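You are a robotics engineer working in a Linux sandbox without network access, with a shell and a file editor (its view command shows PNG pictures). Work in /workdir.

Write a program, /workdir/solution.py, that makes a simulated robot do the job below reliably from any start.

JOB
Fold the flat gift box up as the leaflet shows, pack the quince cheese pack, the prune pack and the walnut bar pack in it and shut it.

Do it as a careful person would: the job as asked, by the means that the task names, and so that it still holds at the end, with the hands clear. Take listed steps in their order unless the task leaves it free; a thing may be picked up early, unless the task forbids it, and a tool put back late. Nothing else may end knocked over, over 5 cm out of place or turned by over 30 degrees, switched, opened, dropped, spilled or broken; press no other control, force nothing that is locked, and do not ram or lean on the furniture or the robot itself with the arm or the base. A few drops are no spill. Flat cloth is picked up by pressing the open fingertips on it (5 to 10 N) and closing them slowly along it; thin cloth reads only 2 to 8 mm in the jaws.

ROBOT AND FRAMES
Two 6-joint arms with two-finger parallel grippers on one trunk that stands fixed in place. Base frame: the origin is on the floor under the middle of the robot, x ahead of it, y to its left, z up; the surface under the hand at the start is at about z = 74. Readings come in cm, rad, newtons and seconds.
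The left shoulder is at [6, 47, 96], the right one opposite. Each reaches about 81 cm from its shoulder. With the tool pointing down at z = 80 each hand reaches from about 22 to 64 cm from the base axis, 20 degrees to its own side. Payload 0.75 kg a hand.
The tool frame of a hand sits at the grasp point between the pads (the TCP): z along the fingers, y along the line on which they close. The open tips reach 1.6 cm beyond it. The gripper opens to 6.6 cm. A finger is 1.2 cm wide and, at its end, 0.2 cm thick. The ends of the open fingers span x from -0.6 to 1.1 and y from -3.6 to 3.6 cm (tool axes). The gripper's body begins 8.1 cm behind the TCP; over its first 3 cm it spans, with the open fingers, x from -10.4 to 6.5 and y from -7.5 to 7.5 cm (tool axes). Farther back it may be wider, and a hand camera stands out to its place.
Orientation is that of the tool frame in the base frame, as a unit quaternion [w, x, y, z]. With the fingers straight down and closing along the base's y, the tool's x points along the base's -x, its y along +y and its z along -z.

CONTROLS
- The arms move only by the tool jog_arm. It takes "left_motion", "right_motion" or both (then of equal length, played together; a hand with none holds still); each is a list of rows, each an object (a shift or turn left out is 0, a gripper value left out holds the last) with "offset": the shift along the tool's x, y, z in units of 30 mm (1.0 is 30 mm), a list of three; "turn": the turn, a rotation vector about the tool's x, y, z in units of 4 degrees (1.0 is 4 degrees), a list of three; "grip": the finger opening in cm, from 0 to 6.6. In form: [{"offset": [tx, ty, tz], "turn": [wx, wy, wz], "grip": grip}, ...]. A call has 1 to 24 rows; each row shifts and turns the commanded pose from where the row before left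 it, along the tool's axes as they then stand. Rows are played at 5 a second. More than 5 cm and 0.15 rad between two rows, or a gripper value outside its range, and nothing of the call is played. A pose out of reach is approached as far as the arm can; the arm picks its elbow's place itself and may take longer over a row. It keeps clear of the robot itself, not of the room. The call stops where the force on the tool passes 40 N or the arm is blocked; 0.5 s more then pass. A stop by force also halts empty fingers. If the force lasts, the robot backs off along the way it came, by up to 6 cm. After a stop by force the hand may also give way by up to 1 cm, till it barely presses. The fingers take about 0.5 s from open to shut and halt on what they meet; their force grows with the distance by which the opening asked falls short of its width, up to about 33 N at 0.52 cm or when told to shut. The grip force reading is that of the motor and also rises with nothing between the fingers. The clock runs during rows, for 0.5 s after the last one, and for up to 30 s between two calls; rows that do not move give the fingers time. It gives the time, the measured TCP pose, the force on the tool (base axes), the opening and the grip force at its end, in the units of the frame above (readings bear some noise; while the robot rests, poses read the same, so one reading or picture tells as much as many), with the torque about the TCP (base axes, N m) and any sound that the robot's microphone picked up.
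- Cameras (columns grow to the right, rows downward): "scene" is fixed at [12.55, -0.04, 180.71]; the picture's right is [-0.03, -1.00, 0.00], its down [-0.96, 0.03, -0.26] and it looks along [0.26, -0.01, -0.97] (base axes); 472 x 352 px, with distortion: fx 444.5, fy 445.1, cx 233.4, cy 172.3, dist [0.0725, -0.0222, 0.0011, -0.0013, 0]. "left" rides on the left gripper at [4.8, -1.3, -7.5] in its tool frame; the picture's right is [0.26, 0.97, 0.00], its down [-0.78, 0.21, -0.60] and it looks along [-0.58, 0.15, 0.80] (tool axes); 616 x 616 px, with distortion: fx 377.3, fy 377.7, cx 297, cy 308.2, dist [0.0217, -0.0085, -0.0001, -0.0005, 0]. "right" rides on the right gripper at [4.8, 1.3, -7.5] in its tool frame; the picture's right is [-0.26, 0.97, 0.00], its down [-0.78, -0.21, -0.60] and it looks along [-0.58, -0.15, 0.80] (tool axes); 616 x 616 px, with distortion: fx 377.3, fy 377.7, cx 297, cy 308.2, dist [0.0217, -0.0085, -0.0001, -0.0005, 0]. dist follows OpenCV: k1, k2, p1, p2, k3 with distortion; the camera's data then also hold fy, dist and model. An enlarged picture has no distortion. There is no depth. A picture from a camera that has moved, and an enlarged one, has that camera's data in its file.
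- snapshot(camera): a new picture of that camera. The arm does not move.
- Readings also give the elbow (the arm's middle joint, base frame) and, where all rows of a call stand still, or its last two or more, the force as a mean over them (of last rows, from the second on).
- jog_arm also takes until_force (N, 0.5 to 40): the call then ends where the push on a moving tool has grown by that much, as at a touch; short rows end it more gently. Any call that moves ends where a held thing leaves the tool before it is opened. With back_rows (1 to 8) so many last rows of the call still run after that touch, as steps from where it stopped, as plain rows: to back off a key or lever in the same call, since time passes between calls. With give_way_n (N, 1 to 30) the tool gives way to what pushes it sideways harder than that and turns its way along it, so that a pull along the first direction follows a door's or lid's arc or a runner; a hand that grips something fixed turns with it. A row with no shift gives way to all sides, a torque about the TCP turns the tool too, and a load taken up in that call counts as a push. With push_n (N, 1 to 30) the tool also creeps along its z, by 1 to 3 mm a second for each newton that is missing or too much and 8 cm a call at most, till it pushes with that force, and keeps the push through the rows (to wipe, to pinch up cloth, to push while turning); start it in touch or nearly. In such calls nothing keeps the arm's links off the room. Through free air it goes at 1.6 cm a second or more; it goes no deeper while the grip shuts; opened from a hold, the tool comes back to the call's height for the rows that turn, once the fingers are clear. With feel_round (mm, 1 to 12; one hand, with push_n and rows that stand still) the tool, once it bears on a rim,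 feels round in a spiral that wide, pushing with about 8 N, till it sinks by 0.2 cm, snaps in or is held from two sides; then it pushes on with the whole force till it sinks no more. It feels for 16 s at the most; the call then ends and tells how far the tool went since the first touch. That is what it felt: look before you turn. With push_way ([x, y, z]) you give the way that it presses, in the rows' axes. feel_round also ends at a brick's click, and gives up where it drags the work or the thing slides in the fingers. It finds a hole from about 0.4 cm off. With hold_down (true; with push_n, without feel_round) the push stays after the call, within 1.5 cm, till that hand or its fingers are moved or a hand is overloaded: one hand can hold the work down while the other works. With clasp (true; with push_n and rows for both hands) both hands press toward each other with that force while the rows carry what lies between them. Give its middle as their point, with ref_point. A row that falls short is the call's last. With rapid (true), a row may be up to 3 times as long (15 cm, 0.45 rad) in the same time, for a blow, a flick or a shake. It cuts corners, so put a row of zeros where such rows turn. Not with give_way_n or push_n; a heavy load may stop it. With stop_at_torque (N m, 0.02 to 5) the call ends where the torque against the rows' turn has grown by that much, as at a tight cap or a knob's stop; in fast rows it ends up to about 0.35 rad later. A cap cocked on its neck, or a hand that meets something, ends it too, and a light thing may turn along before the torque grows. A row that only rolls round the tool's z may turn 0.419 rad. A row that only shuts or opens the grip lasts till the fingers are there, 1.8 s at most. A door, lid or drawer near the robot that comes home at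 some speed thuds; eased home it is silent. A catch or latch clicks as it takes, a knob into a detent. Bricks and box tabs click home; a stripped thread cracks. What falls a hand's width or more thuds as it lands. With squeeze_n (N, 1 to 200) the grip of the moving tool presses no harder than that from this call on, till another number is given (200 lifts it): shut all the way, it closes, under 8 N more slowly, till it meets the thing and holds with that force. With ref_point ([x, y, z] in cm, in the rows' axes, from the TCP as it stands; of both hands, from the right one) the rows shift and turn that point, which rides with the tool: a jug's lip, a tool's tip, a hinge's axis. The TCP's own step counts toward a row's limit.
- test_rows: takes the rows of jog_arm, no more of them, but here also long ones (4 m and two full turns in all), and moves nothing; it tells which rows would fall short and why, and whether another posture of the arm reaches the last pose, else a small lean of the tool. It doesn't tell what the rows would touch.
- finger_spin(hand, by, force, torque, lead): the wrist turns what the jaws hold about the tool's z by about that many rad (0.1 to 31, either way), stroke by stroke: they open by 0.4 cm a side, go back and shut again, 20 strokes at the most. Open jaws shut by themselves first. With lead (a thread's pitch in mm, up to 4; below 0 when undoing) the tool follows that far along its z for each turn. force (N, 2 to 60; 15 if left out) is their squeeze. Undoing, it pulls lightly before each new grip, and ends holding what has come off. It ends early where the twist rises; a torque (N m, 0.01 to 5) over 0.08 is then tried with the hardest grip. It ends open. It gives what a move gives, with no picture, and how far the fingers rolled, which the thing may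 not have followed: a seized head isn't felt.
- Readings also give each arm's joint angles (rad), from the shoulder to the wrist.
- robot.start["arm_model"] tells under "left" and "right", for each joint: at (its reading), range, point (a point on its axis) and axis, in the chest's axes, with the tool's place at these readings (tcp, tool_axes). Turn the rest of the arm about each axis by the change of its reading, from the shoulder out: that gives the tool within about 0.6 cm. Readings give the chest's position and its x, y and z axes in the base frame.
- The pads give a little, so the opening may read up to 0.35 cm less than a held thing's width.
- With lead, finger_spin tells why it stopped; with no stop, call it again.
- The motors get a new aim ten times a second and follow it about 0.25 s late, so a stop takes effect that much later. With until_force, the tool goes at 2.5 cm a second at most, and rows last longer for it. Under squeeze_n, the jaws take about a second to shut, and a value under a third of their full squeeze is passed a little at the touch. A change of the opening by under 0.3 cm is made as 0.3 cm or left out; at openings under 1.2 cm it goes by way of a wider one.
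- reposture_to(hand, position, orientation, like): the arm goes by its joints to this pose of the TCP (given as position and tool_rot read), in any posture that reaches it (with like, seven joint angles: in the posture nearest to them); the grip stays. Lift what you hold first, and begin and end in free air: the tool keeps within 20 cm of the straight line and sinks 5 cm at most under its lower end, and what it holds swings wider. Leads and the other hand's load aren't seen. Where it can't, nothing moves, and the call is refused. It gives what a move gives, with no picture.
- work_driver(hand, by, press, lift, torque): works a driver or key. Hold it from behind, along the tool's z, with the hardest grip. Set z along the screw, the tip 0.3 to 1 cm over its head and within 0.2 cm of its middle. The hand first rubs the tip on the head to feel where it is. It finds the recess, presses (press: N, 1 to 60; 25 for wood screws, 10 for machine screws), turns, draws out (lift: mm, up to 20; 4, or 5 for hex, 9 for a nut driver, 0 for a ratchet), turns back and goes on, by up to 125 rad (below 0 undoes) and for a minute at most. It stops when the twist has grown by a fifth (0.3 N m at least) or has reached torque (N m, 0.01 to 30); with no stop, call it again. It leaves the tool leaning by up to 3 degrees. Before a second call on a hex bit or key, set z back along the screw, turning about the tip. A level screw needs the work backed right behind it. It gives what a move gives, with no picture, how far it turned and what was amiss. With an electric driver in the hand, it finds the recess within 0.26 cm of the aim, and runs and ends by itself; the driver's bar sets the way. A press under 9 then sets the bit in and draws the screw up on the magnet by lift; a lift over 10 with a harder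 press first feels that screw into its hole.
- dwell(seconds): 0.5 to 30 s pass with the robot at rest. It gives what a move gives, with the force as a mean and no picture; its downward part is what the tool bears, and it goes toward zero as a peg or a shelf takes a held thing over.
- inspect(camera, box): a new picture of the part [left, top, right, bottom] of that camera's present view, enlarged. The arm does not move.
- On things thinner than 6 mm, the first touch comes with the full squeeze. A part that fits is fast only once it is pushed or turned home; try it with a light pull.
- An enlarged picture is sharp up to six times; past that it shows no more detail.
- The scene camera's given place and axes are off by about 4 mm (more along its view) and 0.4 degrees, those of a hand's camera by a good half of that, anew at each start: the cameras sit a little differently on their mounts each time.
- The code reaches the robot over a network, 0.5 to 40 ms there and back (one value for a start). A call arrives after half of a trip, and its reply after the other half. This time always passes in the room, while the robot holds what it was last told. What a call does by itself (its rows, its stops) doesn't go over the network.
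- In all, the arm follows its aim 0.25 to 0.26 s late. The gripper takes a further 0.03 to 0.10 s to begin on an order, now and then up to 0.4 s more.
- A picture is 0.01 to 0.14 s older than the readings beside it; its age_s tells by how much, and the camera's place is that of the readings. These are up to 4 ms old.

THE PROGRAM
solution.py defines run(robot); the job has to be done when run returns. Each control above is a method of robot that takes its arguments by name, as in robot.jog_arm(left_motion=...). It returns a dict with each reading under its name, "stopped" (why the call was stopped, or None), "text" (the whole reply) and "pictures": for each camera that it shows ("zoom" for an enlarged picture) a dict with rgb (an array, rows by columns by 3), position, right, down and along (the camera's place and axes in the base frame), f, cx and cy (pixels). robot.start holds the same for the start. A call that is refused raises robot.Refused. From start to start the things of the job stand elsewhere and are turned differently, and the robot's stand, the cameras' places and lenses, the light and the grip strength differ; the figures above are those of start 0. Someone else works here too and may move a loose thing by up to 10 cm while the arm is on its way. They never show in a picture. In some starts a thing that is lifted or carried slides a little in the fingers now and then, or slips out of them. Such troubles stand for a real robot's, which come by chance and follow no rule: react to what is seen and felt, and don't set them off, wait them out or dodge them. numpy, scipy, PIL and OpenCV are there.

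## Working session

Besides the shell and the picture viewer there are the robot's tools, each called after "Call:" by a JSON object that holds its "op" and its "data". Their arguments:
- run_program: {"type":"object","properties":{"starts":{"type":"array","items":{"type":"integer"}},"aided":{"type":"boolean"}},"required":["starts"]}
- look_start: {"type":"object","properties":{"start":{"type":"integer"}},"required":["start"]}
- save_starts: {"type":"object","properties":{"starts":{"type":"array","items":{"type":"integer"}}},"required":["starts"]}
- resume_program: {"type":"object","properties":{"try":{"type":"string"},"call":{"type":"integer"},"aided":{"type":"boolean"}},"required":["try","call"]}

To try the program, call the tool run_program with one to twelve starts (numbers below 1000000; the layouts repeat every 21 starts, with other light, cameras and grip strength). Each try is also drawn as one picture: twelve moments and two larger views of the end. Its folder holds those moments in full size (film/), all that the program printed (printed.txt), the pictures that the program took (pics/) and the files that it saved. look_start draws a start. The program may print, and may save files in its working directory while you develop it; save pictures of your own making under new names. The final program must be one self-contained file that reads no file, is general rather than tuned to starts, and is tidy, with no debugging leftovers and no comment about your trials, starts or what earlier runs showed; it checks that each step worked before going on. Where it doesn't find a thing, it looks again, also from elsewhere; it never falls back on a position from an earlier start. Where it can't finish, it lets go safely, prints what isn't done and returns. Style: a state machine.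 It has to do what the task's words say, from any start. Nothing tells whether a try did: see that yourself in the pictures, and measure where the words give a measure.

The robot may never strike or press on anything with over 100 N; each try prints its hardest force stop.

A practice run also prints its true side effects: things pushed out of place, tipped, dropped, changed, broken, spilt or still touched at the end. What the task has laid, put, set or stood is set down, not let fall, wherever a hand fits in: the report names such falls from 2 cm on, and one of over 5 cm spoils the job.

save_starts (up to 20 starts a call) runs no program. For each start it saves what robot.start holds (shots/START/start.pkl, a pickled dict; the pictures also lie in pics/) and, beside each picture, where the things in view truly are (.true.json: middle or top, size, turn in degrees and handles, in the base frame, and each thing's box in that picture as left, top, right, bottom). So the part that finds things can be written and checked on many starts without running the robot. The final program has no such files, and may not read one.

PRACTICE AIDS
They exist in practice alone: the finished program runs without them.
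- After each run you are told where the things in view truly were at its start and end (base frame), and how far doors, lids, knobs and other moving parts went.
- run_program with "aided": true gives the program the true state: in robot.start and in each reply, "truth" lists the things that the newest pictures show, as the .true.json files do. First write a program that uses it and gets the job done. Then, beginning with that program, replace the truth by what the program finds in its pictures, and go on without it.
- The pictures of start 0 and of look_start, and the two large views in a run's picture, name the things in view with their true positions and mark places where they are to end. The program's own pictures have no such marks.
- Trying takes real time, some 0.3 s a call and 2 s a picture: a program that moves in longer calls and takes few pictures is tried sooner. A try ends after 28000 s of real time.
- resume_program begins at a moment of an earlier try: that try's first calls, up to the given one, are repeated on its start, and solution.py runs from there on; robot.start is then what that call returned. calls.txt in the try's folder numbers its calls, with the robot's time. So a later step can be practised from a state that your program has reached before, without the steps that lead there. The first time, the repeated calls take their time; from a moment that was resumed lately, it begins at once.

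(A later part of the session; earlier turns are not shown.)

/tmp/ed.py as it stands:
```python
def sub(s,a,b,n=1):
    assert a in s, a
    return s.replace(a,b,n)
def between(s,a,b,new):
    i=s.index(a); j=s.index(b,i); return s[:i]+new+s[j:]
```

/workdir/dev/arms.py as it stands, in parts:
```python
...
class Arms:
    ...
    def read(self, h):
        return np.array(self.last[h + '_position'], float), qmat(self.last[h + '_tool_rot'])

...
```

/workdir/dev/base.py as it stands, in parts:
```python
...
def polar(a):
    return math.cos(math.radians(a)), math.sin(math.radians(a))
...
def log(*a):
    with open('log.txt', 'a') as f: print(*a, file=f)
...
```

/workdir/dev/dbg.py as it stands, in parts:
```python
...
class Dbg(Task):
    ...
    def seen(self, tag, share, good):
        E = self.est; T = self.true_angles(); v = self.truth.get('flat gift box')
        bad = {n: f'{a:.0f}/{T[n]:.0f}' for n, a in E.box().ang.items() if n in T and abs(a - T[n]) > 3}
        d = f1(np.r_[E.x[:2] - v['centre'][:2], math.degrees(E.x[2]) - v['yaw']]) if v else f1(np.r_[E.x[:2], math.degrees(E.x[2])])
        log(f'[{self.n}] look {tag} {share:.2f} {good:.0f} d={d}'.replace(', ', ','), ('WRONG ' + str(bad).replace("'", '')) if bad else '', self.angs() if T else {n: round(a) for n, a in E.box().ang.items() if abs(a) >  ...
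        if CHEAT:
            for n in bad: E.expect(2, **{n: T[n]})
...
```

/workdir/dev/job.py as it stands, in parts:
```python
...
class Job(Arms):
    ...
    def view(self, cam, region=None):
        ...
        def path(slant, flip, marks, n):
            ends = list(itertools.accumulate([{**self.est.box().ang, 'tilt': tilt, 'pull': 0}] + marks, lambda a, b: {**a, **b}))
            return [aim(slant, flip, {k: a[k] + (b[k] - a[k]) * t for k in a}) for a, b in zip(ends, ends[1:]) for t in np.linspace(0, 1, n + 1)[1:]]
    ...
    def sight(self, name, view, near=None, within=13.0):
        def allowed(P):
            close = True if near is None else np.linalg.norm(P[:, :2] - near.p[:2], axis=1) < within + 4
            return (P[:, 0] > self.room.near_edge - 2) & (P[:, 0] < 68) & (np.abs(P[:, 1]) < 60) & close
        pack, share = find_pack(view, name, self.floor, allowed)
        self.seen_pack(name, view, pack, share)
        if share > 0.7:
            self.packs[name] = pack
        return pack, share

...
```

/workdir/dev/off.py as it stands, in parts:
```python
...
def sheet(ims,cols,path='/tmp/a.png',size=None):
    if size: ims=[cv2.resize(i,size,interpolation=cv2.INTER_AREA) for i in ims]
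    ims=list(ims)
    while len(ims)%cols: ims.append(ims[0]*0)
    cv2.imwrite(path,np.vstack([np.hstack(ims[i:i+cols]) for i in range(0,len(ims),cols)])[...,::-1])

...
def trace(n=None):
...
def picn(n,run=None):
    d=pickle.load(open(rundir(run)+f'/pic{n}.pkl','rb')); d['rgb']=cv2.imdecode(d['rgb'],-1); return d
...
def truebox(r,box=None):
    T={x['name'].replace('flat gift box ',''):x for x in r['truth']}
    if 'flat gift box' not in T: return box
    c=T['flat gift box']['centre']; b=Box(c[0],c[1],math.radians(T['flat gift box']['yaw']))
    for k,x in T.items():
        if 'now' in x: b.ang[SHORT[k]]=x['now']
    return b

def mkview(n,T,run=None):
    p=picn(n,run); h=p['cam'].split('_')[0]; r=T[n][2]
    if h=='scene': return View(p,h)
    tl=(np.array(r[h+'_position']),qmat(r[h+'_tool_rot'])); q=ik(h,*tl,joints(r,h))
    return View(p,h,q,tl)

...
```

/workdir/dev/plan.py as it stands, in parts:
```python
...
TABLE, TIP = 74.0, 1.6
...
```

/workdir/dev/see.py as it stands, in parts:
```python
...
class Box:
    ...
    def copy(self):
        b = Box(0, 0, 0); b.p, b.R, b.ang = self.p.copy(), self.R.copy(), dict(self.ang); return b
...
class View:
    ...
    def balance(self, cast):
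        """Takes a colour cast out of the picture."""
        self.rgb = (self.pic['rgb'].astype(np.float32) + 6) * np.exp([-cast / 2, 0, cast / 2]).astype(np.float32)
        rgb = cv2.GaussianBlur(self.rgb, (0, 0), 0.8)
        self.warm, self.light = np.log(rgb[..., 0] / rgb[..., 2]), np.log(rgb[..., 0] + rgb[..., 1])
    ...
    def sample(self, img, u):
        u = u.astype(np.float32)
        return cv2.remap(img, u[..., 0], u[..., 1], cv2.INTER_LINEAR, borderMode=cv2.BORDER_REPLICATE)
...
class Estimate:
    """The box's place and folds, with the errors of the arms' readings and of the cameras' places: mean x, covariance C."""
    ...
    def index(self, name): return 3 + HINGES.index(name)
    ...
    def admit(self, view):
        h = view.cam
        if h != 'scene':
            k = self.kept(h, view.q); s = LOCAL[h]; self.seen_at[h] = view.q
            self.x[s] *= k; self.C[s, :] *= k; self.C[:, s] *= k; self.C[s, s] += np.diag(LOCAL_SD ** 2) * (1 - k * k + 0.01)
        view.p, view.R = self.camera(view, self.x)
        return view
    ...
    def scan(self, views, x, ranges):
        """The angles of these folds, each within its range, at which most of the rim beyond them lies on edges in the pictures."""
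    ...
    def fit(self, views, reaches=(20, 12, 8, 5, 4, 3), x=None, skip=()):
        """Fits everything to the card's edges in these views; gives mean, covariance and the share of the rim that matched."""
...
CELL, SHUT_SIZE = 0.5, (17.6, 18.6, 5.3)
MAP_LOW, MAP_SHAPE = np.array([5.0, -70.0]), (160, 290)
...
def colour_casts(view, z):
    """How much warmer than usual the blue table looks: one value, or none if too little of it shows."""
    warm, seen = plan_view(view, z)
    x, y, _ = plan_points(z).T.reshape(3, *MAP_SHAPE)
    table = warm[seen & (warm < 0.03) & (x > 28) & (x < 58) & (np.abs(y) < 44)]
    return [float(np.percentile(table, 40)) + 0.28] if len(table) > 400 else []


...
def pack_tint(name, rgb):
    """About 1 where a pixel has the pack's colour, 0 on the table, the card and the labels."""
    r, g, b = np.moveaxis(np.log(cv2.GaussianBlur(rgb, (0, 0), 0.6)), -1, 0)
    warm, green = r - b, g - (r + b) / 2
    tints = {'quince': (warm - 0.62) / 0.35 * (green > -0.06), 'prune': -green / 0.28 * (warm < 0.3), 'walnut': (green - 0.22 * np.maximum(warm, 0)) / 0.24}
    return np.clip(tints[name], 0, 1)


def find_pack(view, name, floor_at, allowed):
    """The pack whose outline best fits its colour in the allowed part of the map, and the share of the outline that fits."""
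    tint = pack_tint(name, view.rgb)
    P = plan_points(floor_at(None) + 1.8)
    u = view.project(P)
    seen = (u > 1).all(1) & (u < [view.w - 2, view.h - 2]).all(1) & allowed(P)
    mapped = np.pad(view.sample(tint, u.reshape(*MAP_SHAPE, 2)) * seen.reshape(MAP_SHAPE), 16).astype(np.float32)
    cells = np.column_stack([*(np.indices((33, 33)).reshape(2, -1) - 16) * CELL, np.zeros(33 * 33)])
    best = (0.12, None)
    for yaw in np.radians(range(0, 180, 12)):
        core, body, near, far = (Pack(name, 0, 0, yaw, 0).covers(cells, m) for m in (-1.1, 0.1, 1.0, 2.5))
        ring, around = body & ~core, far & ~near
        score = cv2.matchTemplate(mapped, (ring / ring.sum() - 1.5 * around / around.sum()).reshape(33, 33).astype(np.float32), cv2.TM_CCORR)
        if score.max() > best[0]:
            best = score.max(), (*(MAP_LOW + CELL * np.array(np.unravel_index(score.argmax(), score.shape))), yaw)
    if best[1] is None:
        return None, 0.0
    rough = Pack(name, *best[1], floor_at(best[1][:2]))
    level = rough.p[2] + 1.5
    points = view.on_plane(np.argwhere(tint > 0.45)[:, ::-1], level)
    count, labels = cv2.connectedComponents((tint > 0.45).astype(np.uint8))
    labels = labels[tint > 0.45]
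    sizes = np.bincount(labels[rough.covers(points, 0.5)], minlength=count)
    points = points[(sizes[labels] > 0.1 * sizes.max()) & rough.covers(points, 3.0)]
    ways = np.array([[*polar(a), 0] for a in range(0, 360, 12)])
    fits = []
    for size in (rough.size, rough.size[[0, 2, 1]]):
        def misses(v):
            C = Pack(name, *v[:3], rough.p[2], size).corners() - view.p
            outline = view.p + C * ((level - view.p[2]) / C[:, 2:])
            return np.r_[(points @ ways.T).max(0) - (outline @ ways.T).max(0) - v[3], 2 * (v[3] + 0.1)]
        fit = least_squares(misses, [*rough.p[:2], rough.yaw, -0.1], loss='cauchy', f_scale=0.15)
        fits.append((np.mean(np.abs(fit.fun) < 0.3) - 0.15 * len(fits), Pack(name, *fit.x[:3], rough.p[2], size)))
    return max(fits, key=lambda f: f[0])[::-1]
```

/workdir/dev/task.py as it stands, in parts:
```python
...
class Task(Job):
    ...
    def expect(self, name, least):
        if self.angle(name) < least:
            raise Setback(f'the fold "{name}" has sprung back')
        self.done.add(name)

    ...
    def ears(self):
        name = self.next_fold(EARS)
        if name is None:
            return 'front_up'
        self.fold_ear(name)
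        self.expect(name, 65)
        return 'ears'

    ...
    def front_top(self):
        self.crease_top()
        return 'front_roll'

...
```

```bash
cd /workdir/dev; cat off.py | cut -c1-220 | head -75; ls ../runs/046_start18/pic52*
```

```text
import sys,json,pickle,glob
sys.path.insert(0,'/workdir/dev')
for _f in ('base','kin','model','see','plan','arms','job','task'): exec(open(f'/workdir/dev/{_f}.py').read())
def load(f):
    d=json.load(open(f.replace('.png','.json')))
    for k in ('position','right','down','along','dist'):
        if k in d: d[k]=np.array(d[k],float)
    d['rgb']=cv2.imread(f)[...,::-1].copy(); return d
def sheet(ims,cols,path='/tmp/a.png',size=None):
    if size: ims=[cv2.resize(i,size,interpolation=cv2.INTER_AREA) for i in ims]
    ims=list(ims)
    while len(ims)%cols: ims.append(ims[0]*0)
    cv2.imwrite(path,np.vstack([np.hstack(ims[i:i+cols]) for i in range(0,len(ims),cols)])[...,::-1])

def rundir(n=None):
    if isinstance(n,str): return '/workdir/runs/'+n
    return sorted(glob.glob('/workdir/runs/*'))[-1] if n is None else glob.glob('/workdir/runs/%03d*'%n)[0]
def trace(n=None):
    out=[]
    with open(rundir(n)+'/trace.pkl','rb') as f:
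        while True:
            try:
                t=pickle.load(f)
                if out and 'left_position' not in t[2]: t[2].update({k:v for k,v in out[-1][2].items() if k not in t[2]})
                out.append(t)
            except EOFError: return out

def picn(n,run=None):
    d=pickle.load(open(rundir(run)+f'/pic{n}.pkl','rb')); d['rgb']=cv2.imdecode(d['rgb'],-1); return d
def picns(run=None): return sorted(int(f.split('pic')[-1][:-4]) for f in glob.glob(rundir(run)+'/pic*.pkl'))

def draw(box,w):
    im=w.pic['rgb'].copy(); k,L,u,n,backed=visible_rim(box,w)
    for p,b in zip(u,backed): cv2.circle(im,tuple(np.round(p).astype(int)),1,(0,255,255) if b else (255,0,0),-1)
    if hasattr(w,'match'):
        k,t,r,wt,bk=w.match
        for p in t[(wt>0)&(np.abs(r)<1.5)]: cv2.circle(im,tuple(np.round(p).astype(int)),1,(0,255,0),-1)
    return im
def truebox(r,box=None):
    T={x['name'].replace('flat gift box ',''):x for x in r['truth']}
    if 'flat gift box' not in T: return box
    c=T['flat gift box']['centre']; b=Box(c[0],c[1],math.radians(T['flat gift box']['yaw']))
    for k,x in T.items():
        if 'now' in x: b.ang[SHORT[k]]=x['now']
    return b

def mkview(n,T,run=None):
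    p=picn(n,run); h=p['cam'].split('_')[0]; r=T[n][2]
    if h=='scene': return View(p,h)
    tl=(np.array(r[h+'_position']),qmat(r[h+'_tool_rot'])); q=ik(h,*tl,joints(r,h))
    return View(p,h,q,tl)

exec(open('/workdir/dev/dbg.py').read())
def offjob(run,name):
    global RESUME
    f=sorted(glob.glob(f'/workdir/runs/{run:03d}*/ck_{name}.pkl'))[-1]; RESUME=(name,base64.b64encode(open(f,'rb').read()))
    class R: Refused=ValueError; start=pickle.loads(open(f,'rb').read())['last']
    import os; os.chdir('/tmp')
    return Dbg(R)
def why(h,aims,room,box):
    for a in aims:
        q,e,bey=postures(h,a.p,a.R); B=placed_balls(a.p,a.R,e,hand_balls(6.6 if a.grip is None else a.grip))
        pl=[plate_gap(B[i:i+1]) for i in range(len(B))]
        print('  ease %.1f plate %.1f(ball %d) leaflet %.1f table %.1f box %.1f'%(ease(q)-3*bey,min(pl)+.3,np.argmin(pl),room.leaflet_gap(B)-.3,(B[FINGERS:,2]-B[FINGERS:,3]).min()-TABLE,box_gap(B[FINGERS:],box.bent(a.fol
def grab(b,f):
    got={}
    def stop(*a,**k): got['a']=a; got['k']=k; raise StopIteration
    b.arrange=stop
    try: f(b)
    except StopIteration: pass
    return got['a'],got['k']
../runs/046_start18/pic522.pkl
../runs/046_start18/pic527.pkl
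../runs/046_start18/pic529.pkl
```

```bash
cd /workdir/dev; python3 -c "
exec(open('off.py').read())
R='046_start18'; T=trace(R); ims=[]
for n in (527,529):
    w=mkview(n,T,R); w.balance(0.0)
    ims+=[cv2.resize(w.pic['rgb'],(480,480)), cv2.resize(np.repeat((pack_tint('quince',w.rgb)*255).astype(np.uint8)[...,None],3,2),(480,480))]
sheet(ims,2)
print([(x['name'],x['centre'],x['yaw'],x['tilt']) for x in T[527][2]['truth'] if 'pack' in x['name']])
"; sed -n '/^class View/,/^class Estimate/p' see.py | head -70
```

```text
[('quince cheese pack', [40.9, -1.0, 75.4], -93.0, 0), ('prune pack', [29.6, -39.1, 75.1], -157.0, 0), ('walnut bar pack', [44.8, -29.8, 75.0], -92.0, 0)]
class View:
    """A picture with its camera's place (p, R), which the estimate keeps up to date."""
    def __init__(self, pic, cam, q=None, tool=None):
        self.pic, self.cam, self.q, self.tool = pic, cam, q, tool
        self.screens = np.zeros((0, 4))
        self.R0 = Rot.from_matrix(np.column_stack([pic['right'], pic['down'], pic['along']])).as_matrix(); self.p0 = np.array(pic['position'], float)
        self.p, self.R = self.p0, self.R0
        self.h, self.w = pic['rgb'].shape[:2]
        self.balance(0.0)
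    def balance(self, cast):
        """Takes a colour cast out of the picture."""
        self.rgb = (self.pic['rgb'].astype(np.float32) + 6) * np.exp([-cast / 2, 0, cast / 2]).astype(np.float32)
        rgb = cv2.GaussianBlur(self.rgb, (0, 0), 0.8)
        self.warm, self.light = np.log(rgb[..., 0] / rgb[..., 2]), np.log(rgb[..., 0] + rgb[..., 1])
    def place(self): return self.p, self.R
    def project(self, P):
        C = (np.atleast_2d(P) - self.p) @ self.R; pic = self.pic
        z = np.maximum(C[:, 2], 0.5); x, y = C[:, 0] / z, C[:, 1] / z
        if 'dist' in pic:
            k1, k2, p1, p2, k3 = pic['dist']; r2 = np.minimum(x * x + y * y, 2.0); k = 1 + r2 * (k1 + r2 * (k2 + r2 * k3))
            x, y = x * k + 2 * p1 * x * y + p2 * (r2 + 2 * x * x), y * k + p1 * (r2 + 2 * y * y) + 2 * p2 * x * y
        return np.column_stack([pic['f'] * x + pic['cx'], pic.get('fy', pic['f']) * y + pic['cy']])
    def rays(self, u):
        pic = self.pic; u = np.atleast_2d(np.asarray(u, float))
        K = np.array([[pic['f'], 0, pic['cx']], [0, pic.get('fy', pic['f']), pic['cy']], [0, 0, 1]])
        xy = cv2.undistortPoints(u[:, None, :], K, np.array(pic.get('dist', np.zeros(5)), float))[:, 0]
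        return np.column_stack([xy, np.ones(len(xy))]) @ self.place()[1].T
    def on_plane(self, u, z):
        p = self.place()[0]; d = self.rays(u)
        return p + d * ((z - p[2]) / d[:, 2])[:, None]
    def screened(self, W):
        d, c = W - self.p, self.screens[:, :3] - self.p
        far = np.linalg.norm(d, axis=1)[:, None]
        along = d / far @ c.T; t = np.clip(along, 0, far)
        return ((c * c).sum(1) - 2 * t * along + t * t < self.screens[:, 3] ** 2).any(1)
    def sample(self, img, u):
        u = u.astype(np.float32)
        return cv2.remap(img, u[..., 0], u[..., 1], cv2.INTER_LINEAR, borderMode=cv2.BORDER_REPLICATE)
def ray_hits(Rs, ts, eye, P):
    """For each panel, the fraction of the way from eye to P at which the ray passes through it (inf if it doesn't)."""
    out = np.full((len(Rs), len(P)), np.inf)
    for j, (_, _, _, poly) in enumerate(PANELS.values()):
        o = (eye - ts[j]) @ Rs[j]; d = (P - eye) @ Rs[j]
        s = -o[2] / np.where(np.abs(d[:, 2]) < 1e-9, 1e-9, d[:, 2])
        ok = (s > 0) & inside(poly, o[0] + s * d[:, 0], o[1] + s * d[:, 1])
        out[j, ok] = s[ok]
    return out
def visible_rim(box, view):
    """The rim points in sight: panel, place in it, picture point, picture normal, and whether card lies behind."""
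    k, P, N, other = RIM; Rs, ts = box.frames(); eye, cam = view.place()
    L = np.column_stack([P, np.zeros(len(P))]); W = np.einsum('nij,nj->ni', Rs[k], L) + ts[k]
    out = np.einsum('nij,nj->ni', Rs[k][:, :, :2], N); up = Rs[k][:, :, 2]; along = np.cross(up, out)
    side = np.cross(along, W - eye); side /= np.linalg.norm(side, axis=1)[:, None]
    side *= np.sign((side * out).sum(1))[:, None]
    L[:, 2] = np.sign((side * up).sum(1)) * CARD / 2; W = W + up * L[:, 2:]
    u = view.project(W); n = view.project(W + side * 0.05) - u; t = view.project(W + along * 0.05) - u
    t /= np.linalg.norm(t, axis=1)[:, None] + 1e-9; t = np.column_stack([t[:, 1], -t[:, 0]]); n = t * np.sign((t * n).sum(1))[:, None]
    ok = ((W - eye) @ cam[:, 2] > 3) & (u > 4).all(1) & (u[:, 0] < view.w - 5) & (u[:, 1] < view.h - 5)
    depth = np.linalg.norm(W - eye, axis=1); ok &= ~view.screened(W)
    hits = ray_hits(Rs, ts, eye, W + side * 0.1); hits[k, np.arange(len(k))] = np.inf
    ok &= ~((hits.min(0) - 1) * depth < -0.25)
    backed = np.isfinite(ray_hits(Rs, ts, eye, W + side * 0.2)).any(0) | np.isfinite(ray_hits(Rs, ts, eye, W + side * 0.6)).any(0)
    bent = np.abs((Rs[k][:, :, 2] * Rs[other][:, :, 2]).sum(1)) < 0.8
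    ok &= (other < 0) | (bent & (~backed | (other > k)))
    ok &= ~(backed & (np.abs(hits.min(0) - 1) * depth < 0.5) & (other < 0) & (np.abs(up[:, 2]) > 0.95))
    return k[ok], L[ok], u[ok], n[ok], backed[ok]
def find_edges(view, u, n, backed, reach):
    """Seeks the card's edge along each normal; gives the offset in pixels and a weight."""
    s = np.arange(-reach - 3, reach + 4, 1.0); line = u[:, None, :] + n[:, None, :] * s[None, :, None]
    warm, light = view.sample(view.warm, line), view.sample(view.light, line)
```

View /tmp/a.png

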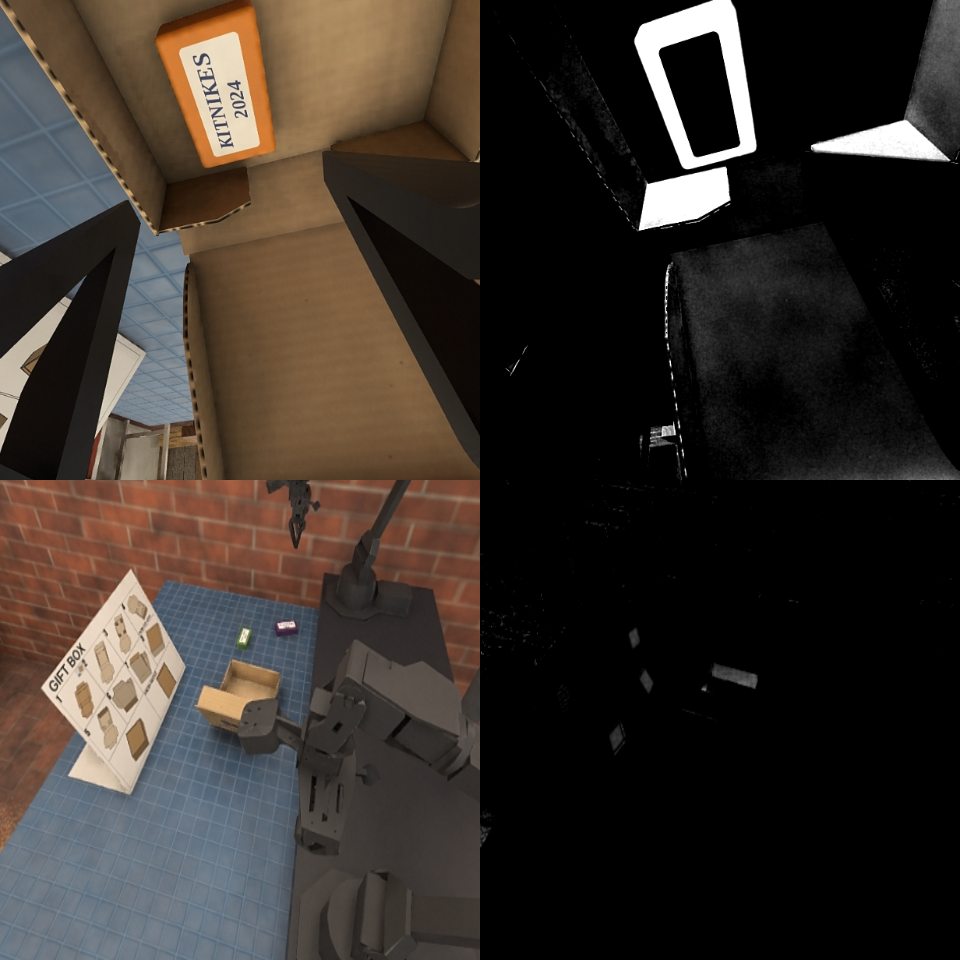

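```bash
cd /workdir/dev; cp see.py job.py task.py arms.py plan.py old/ 2>/dev/null; python3 - <<'E'
exec(open('/tmp/ed.py').read())
s=open('see.py').read()
s=sub(s,'''    """About 1 where a pixel has the pack's colour, 0 on the table, the card and the labels."""''','''    """1 or more where a pixel has the pack's colour, 0 on the table, the lit card and the labels."""''')
s=sub(s,"    return np.clip(tints[name], 0, 1)","    return np.maximum(tints[name], 0)")
s=sub(s,"    mapped = np.pad(view.sample(tint, u.reshape(*MAP_SHAPE, 2)) * seen.reshape(MAP_SHAPE), 16).astype(np.float32)\n",
"""    mapped = view.sample(tint, u.reshape(*MAP_SHAPE, 2)) * seen.reshape(MAP_SHAPE)
    strongest = np.sort(mapped, None)[-int(5 / CELL ** 2)]
    tint, mapped = tint / max(1, 1.4 * strongest), np.pad(np.minimum(mapped / max(1, strongest), 1), 16).astype(np.float32)
""")
s=sub(s,"    ways = np.array([[*polar(a), 0] for a in range(0, 360, 12)])\n    fits = []","    if len(points) < 10:\n        return None, 0.0\n    ways = np.array([[*polar(a), 0] for a in range(0, 360, 12)])\n    fits = []")
open('see.py','w').write(s)
E
cat > /tmp/pk.py <<'E'
exec(open('/workdir/dev/off.py').read())
import os
new=find_pack
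g=dict(globals()); exec(open('/workdir/dev/old/see.py').read(),g); old=g['find_pack']
for d in sorted(glob.glob('/workdir/runs/04[0-8]*')):
    R=d.split('/')[-1]
    if not os.path.exists(d+'/log.txt'): continue
    L=[l for l in open(d+'/log.txt') if re.match(r'\[\d+\] pack \w+ [rs] ',l)]
    if not L: continue
    T=trace(R); n0=T[0][0]; out=[]
    for l in L:
        n=int(l[1:l.index(']')]); name=l.split()[2]
        if not os.path.exists(d+f'/pic{n}.pkl'): continue
        if l.split()[3]=='s' and R[:3]!='046': continue
        p=picn(n,R); w=mkview(n,{n:T[n-n0]},R)
        e=Estimate(); e.__dict__.update(p['est']); e.admit(w)
        c=colour_casts(w,TABLE); w.balance(np.median(c or [0.0]))
        t=[x for x in T[n-n0][2]['truth'] if x['name'].startswith(name)]
        if not t: continue
        t=t[0]; fl=TABLE+(0.3 if t['centre'][2]>75.25 else 0)
        res=[]
        for f in (old,new):
            try: k,s=f(w,name,lambda p:fl,lambda P:np.linalg.norm(P[:,:2]-t['centre'][:2],axis=1)<17)
            except ValueError: k,s=None,-1
            res.append((s,9 if k is None else np.linalg.norm(k.p[:2]-t['centre'][:2])))
        if abs(res[0][0]-res[1][0])>0.1 or abs(res[0][1]-res[1][1])>0.2 or (res[1][0]<=.7 and p['cam']!='scene'): out.append(f"{n}{name[0]}:{p['cam'][0]}{'z'*('zoom' in p['cam'])} {res[0][0]:.2f}/{res[0][1]:.1f}->{res[1][0]:.2f}/{res[1][1]:.1f}")
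    print(R,len(L),out)
E
python3 /tmp/pk.py
```

```text
040_start5 15 []
043_start0 10 []
043_start5 8 []
044_start0 31 ['528q:r 0.61/3.3->1.00/0.5']
044_start16 40 []
044_start2 21 ['458q:r 0.39/11.3->0.48/10.7']
044_start9 32 []
045_start1 12 []
045_start12 31 []
045_start13 26 ['535q:r 0.52/5.4->1.00/0.9']
045_start16 11 []
045_start18 8 []
045_start19 28 []
045_start20 18 []
045_start3 25 []
045_start4 10 []
045_start5 8 []
045_start7 8 []
045_start9 22 []
046_start1 17 []
046_start10 20 ['573q:r 0.35/4.3->1.00/0.1']
046_start11 10 []
046_start12 8 ['23q:s 0.65/0.8->0.48/1.8']
046_start16 11 ['25q:sz 0.55/1.5->0.68/1.3', '29p:s 0.74/0.8->0.48/1.3', '31w:s 0.35/1.0->0.84/1.0']
046_start18 15 ['23q:s 0.55/1.1->0.42/1.7', '25p:s 0.97/0.6->0.55/0.9', '27w:s 0.87/0.6->0.65/0.8', '501q:s 0.58/0.8->0.42/1.7', '514q:s 0.58/1.1->0.55/1.5', '527q:r 0.55/4.3->1.00/0.4']
046_start4 10 []
046_start5 8 []
046_start6 10 ['23q:s 0.90/0.5->0.45/1.6']
046_start7 8 []
046_start8 8 []
046_start9 10 []
047_start11 10 []
047_start4 10 []
047_start7 8 []
047_start9 10 []
048_start1 7 []
048_start10 8 []
048_start11 10 []
048_start4 10 []
048_start6 10 []
048_start7 7 []
048_start8 8 []
048_start9 10 []
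```

```bash
cd /workdir/dev; python3 - <<'E'
exec(open('/tmp/ed.py').read())
s=open('see.py').read()
s=sub(s,"    tint, mapped = tint / max(1, 1.4 * strongest), np.pad(np.minimum(mapped / max(1, strongest), 1), 16).astype(np.float32)\n",
"    tinted = tint > max(0.45, 0.7 * strongest - 0.4)\n    mapped = np.pad(np.minimum(mapped / max(1, strongest), 1), 16).astype(np.float32)\n")
s=s.replace("(tint > 0.45).astype","tinted.astype").replace("tint > 0.45","tinted")
open('see.py','w').write(s)
E
python3 /tmp/pk.py | grep -v "\[\]"; sed -n '/^class Estimate/,/^def find_box/p' see.py
```

```text
044_start0 31 ['528q:r 0.61/3.3->1.00/0.5']
044_start2 21 ['458q:r 0.39/11.3->0.52/11.2']
045_start13 26 ['535q:r 0.52/5.4->1.00/0.9']
046_start10 20 ['573q:r 0.35/4.3->1.00/0.1']
046_start16 11 ['24q:s 0.52/2.3->0.35/1.8', '25q:sz 0.55/1.5->0.55/1.5']
046_start18 15 ['23q:s 0.55/1.1->0.58/1.3', '25p:s 0.97/0.6->0.84/0.7', '501q:s 0.58/0.8->0.48/1.5', '527q:r 0.55/4.3->1.00/0.4']
046_start6 10 ['23q:s 0.90/0.5->0.65/0.5']
class Estimate:
    """The box's place and folds, with the errors of the arms' readings and of the cameras' places: mean x, covariance C."""
    tilt = 0.0
    def __init__(self, table=74.0):
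        self.x = np.zeros(59); sd = np.zeros(59); self.table = table
        sd[PLACE] = 3, 3, 0.1; sd[ANGLES] = 0.2; sd[SCENE] = 0.4, 0.4, 0.6, 0.007, 0.007, 0.007
        for h in OFFSET:
            sd[OFFSET[h]] = 0.012, 0.006, 0.008, 0.055, 0.03, 0.06; sd[MOUNT[h]] = np.repeat([0.2, 0.004], 3); sd[LOCAL[h]] = LOCAL_SD
        self.C = np.diag(sd ** 2); self.seen_at = {}
    def box(self, x=None):
        x = self.x if x is None else x
        b = Box(*x[PLACE], self.table + CARD / 2); b.ang = dict(zip(HINGES, x[ANGLES]), tilt=self.tilt); return b
    def index(self, name): return 3 + HINGES.index(name)
    def reset(self, i, value, sd):
        if value is not None: self.x[i] = value
        self.C[i, :] = self.C[:, i] = 0; self.C[i, i] = sd ** 2
    def expect(self, sd=5.0, **angles):
        for name, a in angles.items(): self.reset(self.index(name), a, sd)
    def loosen(self, cm, deg):
        self.C[PLACE, PLACE] += np.diag([cm, cm, math.radians(deg)]) ** 2
    def sd(self, name): return math.sqrt(self.C[self.index(name), self.index(name)])
    def kept(self, h, q):
        if h not in self.seen_at: return 0.0
        return math.exp(-np.sum(((q - self.seen_at[h]) / [0.3, 0.3, 0.5, 0.7, 0.7, 1.0]) ** 2))
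    def true_pose(self, h, q, x=None, kept=None):
        x = self.x if x is None else x; e = x[LOCAL[h]] * (self.kept(h, q) if kept is None else kept)
        p, R = fk(h, q + x[OFFSET[h]])
        return p + e[:3], rotv(e[3:]) @ R
    def camera(self, view, x):
        if view.cam == 'scene': return view.p0 + x[SCENE][:3], rotv(x[SCENE][3:]) @ view.R0
        p, R = self.true_pose(view.cam, view.q, x, 1.0); m = x[MOUNT[view.cam]]; p0, R0 = view.tool
        return p + R @ (R0.T @ (view.p0 - p0) + m[:3]), R @ rotv(m[3:]) @ R0.T @ view.R0
    def admit(self, view):
        h = view.cam
        if h != 'scene':
            k = self.kept(h, view.q); s = LOCAL[h]; self.seen_at[h] = view.q
            self.x[s] *= k; self.C[s, :] *= k; self.C[:, s] *= k; self.C[s, s] += np.diag(LOCAL_SD ** 2) * (1 - k * k + 0.01)
        view.p, view.R = self.camera(view, self.x)
        return view
    def slopes(self, view, x, box, k, W, n):
        """How far each rim point W of panel k moves along its picture normal n for each unknown."""
        u = view.project(W)
        g = np.column_stack([((view.project(W + 0.01 * e) - u) * n).sum(1) / 0.01 for e in np.eye(3)])
        J = np.zeros((len(W), len(x))); J[:, :2] = g[:, :2]; J[:, 2] = np.cross(W - box.p, g)[:, 2]
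        Rs, ts = box.frames()
        for j, name in enumerate(HINGES):
            _, pt, ax, _ = PANELS[name]; m = np.isin(k, BELOW[name])
            J[m, 3 + j] = np.cross(W[m] - Rs[j + 1] @ [*pt, 0] - ts[j + 1], g[m]) @ (Rs[j + 1] @ [*ax, 0]) * math.pi / 180
        G = -np.column_stack([g, np.cross(W - view.p, g)])
        h = view.cam
        for i in np.r_[SCENE] if h == 'scene' else np.r_[OFFSET[h], MOUNT[h], LOCAL[h]]:
            y = x.copy(); y[i] += 1e-4; p, R = self.camera(view, y)
            J[:, i] = G @ np.r_[p - view.p, logR(R @ view.R.T)] / 1e-4
        return J
    def scan(self, views, x, ranges):
        """The angles of these folds, each within its range, at which most of the rim beyond them lies on edges in the pictures."""
        beyond = [k for name in ranges for k in BELOW[name]]
        def score(angles):
            box, total = self.box(x).bent(angles), 0.0
            for view in views:
                k, _, u, n, backed = visible_rim(box, view)
                m = np.isin(k, beyond)
                if m.any():
                    off, weight = find_edges(view, u[m], n[m], backed[m], 7)
                    total += (weight * np.exp(-(off / 4.5) ** 2) - 0.15 * (1 - 0.6 * backed[m])).sum()
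            return total
        steps = [np.arange(low, high + 1, 3.0 * len(ranges)) for low, high in ranges.values()]
        return max((dict(zip(ranges, angles)) for angles in itertools.product(*steps)), key=score) if ranges else {}
    def fit(self, views, reaches=(20, 12, 8, 5, 4, 3), x=None, skip=()):
        """Fits everything to the card's edges in these views; gives mean, covariance and the share of the rim that matched."""
        x = (self.x if x is None else x).copy(); info = np.linalg.inv(self.C)
        for reach in reaches:
            box = self.box(x); found = []
            for w in views:
                w.p, w.R = self.camera(w, x)
                k, L, u, n, backed = visible_rim(box, w)
                keep = ~np.isin(k, skip); k, L, u, n, backed = k[keep], L[keep], u[keep], n[keep], backed[keep]
                if len(k) == 0: continue
                r = max(3, int(reach * (0.5 if w.cam == 'scene' and 'dist' in w.pic else 1)))
                off, wt = find_edges(w, u, n, backed, r)
                found.append((w, k, L, u + n * off[:, None], n, wt * (~backed | (reach <= 12)), backed, r))
            for inner in range(3):
                box = self.box(x); Rs, ts = box.frames(); H = info.copy(); g = info @ (self.x - x); good = total = 0
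                for w, k, L, target, n, wt, backed, r in found:
                    w.p, w.R = self.camera(w, x); W = np.einsum('nij,nj->ni', Rs[k], L) + ts[k]
                    miss = ((w.project(W) - target) * n).sum(1); J = self.slopes(w, x, box, k, W, n)
                    weight = wt / (1 + (miss / max(1.0, r / (2 + 2 * inner))) ** 2) ** 2 / (3 * max(1, r / 6)) ** 2
                    H += J.T @ (J * weight[:, None]); g -= J.T @ (weight * miss); w.match = (k, target, miss, wt, backed)
                    good += (wt * (np.abs(miss) < 1.5)).sum(); total += (1 - 0.6 * backed).sum()
                x += np.linalg.solve(H, g)
        for w in views: w.p, w.R = self.camera(w, x)
        C = np.linalg.inv(H)
        return x, (C + C.T) / 2, good / max(total, 1), good


CELL, SHUT_SIZE = 0.5, (17.6, 18.6, 5.3)
MAP_LOW, MAP_SHAPE = np.array([5.0, -70.0]), (160, 290)


def plan_points(z):
    """The cells of the table's map as points at this height; rows run along x, columns along y."""
    i, j = np.indices(MAP_SHAPE)
    return np.column_stack([MAP_LOW[0] + CELL * i.ravel(), MAP_LOW[1] + CELL * j.ravel(), np.full(i.size, z)])


def plan_view(view, z):
    """The picture's warmth on the table's map, and which cells are in sight."""
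    P = plan_points(z)
    u = view.project(P)
    seen = (u > 1).all(1) & (u < [view.w - 2, view.h - 2]).all(1) & ~view.screened(P) & ((P - view.p) @ view.R[:, 2] > 3)
    return view.sample(view.warm, u.reshape(*MAP_SHAPE, 2)), seen.reshape(MAP_SHAPE)


def colour_casts(view, z):
    """How much warmer than usual the blue table looks: one value, or none if too little of it shows."""
    warm, seen = plan_view(view, z)
    x, y, _ = plan_points(z).T.reshape(3, *MAP_SHAPE)
    table = warm[seen & (warm < 0.03) & (x > 28) & (x < 58) & (np.abs(y) < 44)]
    return [float(np.percentile(table, 40)) + 0.28] if len(table) > 400 else []


def find_box(view, box, turns):
```

```bash
cd /workdir/dev; cat > /tmp/es.py <<'E'
exec(open('/workdir/dev/off.py').read())
import os
for d in sorted(glob.glob('/workdir/runs/046*')):
    R=d.split('/')[-1]; L=open(d+'/log.txt').read().split('\n'); T=trace(R); out=[]; state=None
    for l in L:
        if l.startswith('=='): state=l.split()[1]
        m=re.match(r'\[(\d+)\] look s',l)
        if m and state in ('front_roll','back_up','front_up') and len(out)<5:
            n=int(m[1]); p=picn(n,R); w=mkview(n,T,R)
            e=Estimate(); e.__dict__.update(p['est']); e.x=T[n+1][5].copy() if n+1<len(T) else e.x; e.admit(w)
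            tb=truebox(T[n][2])
            if tb is None: continue
            w.balance(np.median(colour_casts(w,TABLE) or [0.0]))
            s=state[:7]+':'
            for name in ('far_be','near_be'):
                e2=copy.deepcopy(e); a=e2.scan([w],e2.x,{name:(66,102)})[name]; e2.expect(4,**{name:a}); x=e2.fit([w],(8,5,4,3))[0]
                s+=f" {a:.0f}>{x[e.index(name)]:.0f}/{tb.ang[name]:.0f}"
            out.append(s)
    print(R,' | '.join(out))
E
python3 /tmp/es.py
```

```text
046_start1 front_u: 90>91/89 81>81/79 | front_u: 93>91/89 81>80/79 | front_u: 90>90/89 81>80/79 | front_r: 90>90/89 81>81/79 | front_r: 90>90/89 99>99/79
046_start10 front_u: 87>88/88 90>90/89 | front_r: 90>89/88 93>92/89 | back_up: 90>90/88 93>93/89
046_start11 front_u: 102>102/89 78>78/77 | front_u: 90>90/89 78>78/77 | front_u: 90>90/89 78>78/77 | front_r: 96>95/89 75>75/77 | front_r: 96>95/89 90>89/77
046_start12 front_u: 96>96/77 78>78/77 | front_r: 75>75/0 72>72/77 | front_r: 93>93/77 66>66/77 | front_r: 78>78/0 78>77/77 | back_up: 96>95/0 75>75/78
046_start16 front_u: 78>77/77 84>84/89 | front_r: 75>75/77 81>81/88 | back_up: 84>83/84 84>84/88 | back_up: 87>87/84 84>84/88 | back_up: 87>88/86 84>84/88
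046_start18 front_u: 87>87/0 93>92/0 | front_r: 84>84/0 75>75/0 | back_up: 93>93/0 81>81/0
046_start4 
046_start5 front_u: 90>90/89 78>79/79 | front_r: 93>93/88 75>75/79 | back_up: 87>87/88 78>78/0 | back_up: 90>90/88 75>75/79 | back_up: 90>89/88 90>89/79
046_start6 front_u: 87>87/89 78>77/75 | front_r: 87>87/89 78>78/75 | back_up: 90>90/88 84>84/75 | back_up: 102>102/88 84>84/75 | back_up: 90>90/88 84>84/76
046_start7 front_u: 90>90/89 84>84/80 | front_u: 90>90/89 84>84/80 | front_u: 90>90/88 81>81/80 | front_u: 90>90/88 81>81/80
046_start8 front_u: 81>81/79 75>74/76 | front_u: 84>84/79 78>78/76 | front_u: 81>81/79 93>92/76 | front_r: 84>82/79 78>78/76 | front_r: 78>80/79 66>66/76
046_start9 
```

```bash
cd /workdir/runs; grep -H "true in box\|left the tool" 04[0-6]*/log.txt | grep -v " s [01]" | awk -F'[/:]' '{print $1, $3 $4}' | cut -c1-150 | grep "pack\|carry" | head -50; grep -l "slid\|slip" 04*/*.txt | head
```

```text
044_start0 [528] pack quince r 0.61 d=[2.5,2.2,2.8]  true in box [3.6,3.4,1.3] 90 tilt 0
044_start0 [545] pack prune r 1.00 d=[-0.4,-0.2,0.3]  true in box [-3.6,2.7,1.3] 90 tilt 0
044_start0 [564] pack walnut r 1.00 d=[-0.3,-0.1,-0.6]  true in box [3.3,-3.9,1.2] 0 tilt 0
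044_start2 [458] pack quince r 0.42 d=[-10.8,3.4,23.0]  true in box [2.9,3.6,1.3] 91 tilt 0
044_start2 [463] pack quince r 0.94 d=[0.3,0.6,0.6]  true in box [2.9,3.6,1.3] 91 tilt 0
044_start2 [480] pack prune r 0.97 d=[0.1,0.2,0.8]  true in box [-3.6,3.2,1.3] 91 tilt 0
044_start2 [498] pack walnut r 1.00 d=[0.2,0.5,0.5]  true in box [3.0,-4.0,1.2] 1 tilt 0
045_start13 [552] pack prune r 1.00 d=[1.0,-0.3,-0.8]  true in box [-3.4,3.0,1.3] 90 tilt 0
045_start13 [570] pack walnut r 1.00 d=[0.7,-0.3,-1.4]  true in box [2.7,-3.8,1.2] 0 tilt 0
045_start19 [482] pack quince r 1.00 d=[-0.3,0.2,-0.4]  true in box [3.2,3.6,1.3] 90 tilt 0
045_start19 [501] pack prune r 1.00 d=[-0.2,0.2,-0.3]  true in box [-3.6,3.0,1.3] 91 tilt 0
045_start19 [520] pack walnut r 1.00 d=[-0.1,0.2,0.2]  true in box [3.2,-3.9,1.2] 1 tilt 0
045_start20 [440] pack quince r 1.00 d=[-0.1,-0.3,-0.6]  true in box [3.4,3.6,1.3] 90 tilt 0
045_start20 [459] pack prune r 1.00 d=[-0.1,-0.3,-1.0]  true in box [-3.2,2.8,1.3] 90 tilt 0
045_start20 [478] pack walnut r 1.00 d=[-0.1,-0.2,-0.5]  true in box [2.7,-4.0,1.2] 1 tilt 0
045_start3 [520] pack quince r 1.00 d=[-0.2,-0.5,-0.7]  true in box [3.3,3.4,1.3] 91 tilt 0
045_start3 [535] pack prune r 1.00 d=[0.1,-0.4,-0.4]  true in box [-3.7,3.1,1.3] 90 tilt 0
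045_start3 [552] pack walnut r 1.00 d=[-0.0,-0.4,-0.6]  true in box [3.0,-4.0,1.2] 1 tilt 0
045_start9 [474] pack quince r 1.00 d=[-0.3,-0.2,-0.3]  true in box [3.5,3.9,1.3] 91 tilt 0
045_start9 [492] pack prune r 1.00 d=[-0.3,-0.3,0.6]  true in box [-3.8,3.2,1.3] 91 tilt 0
045_start9 [507] pack walnut r 1.00 d=[0.0,0.0,-0.1]  true in box [2.8,-3.9,1.2] 1 tilt 0
046_start10 [573] pack quince r 1.00 d=[0.0,0.1,0.1]  true in box [3.2,3.5,1.3] 91 tilt 0
046_start10 [593] pack prune r 1.00 d=[-0.0,0.0,0.4]  true in box [-3.1,2.7,1.3] 91 tilt 0
046_start10 [612] pack walnut r 1.00 d=[0.1,0.2,-0.3]  true in box [2.7,-3.9,1.2] 1 tilt 0
```

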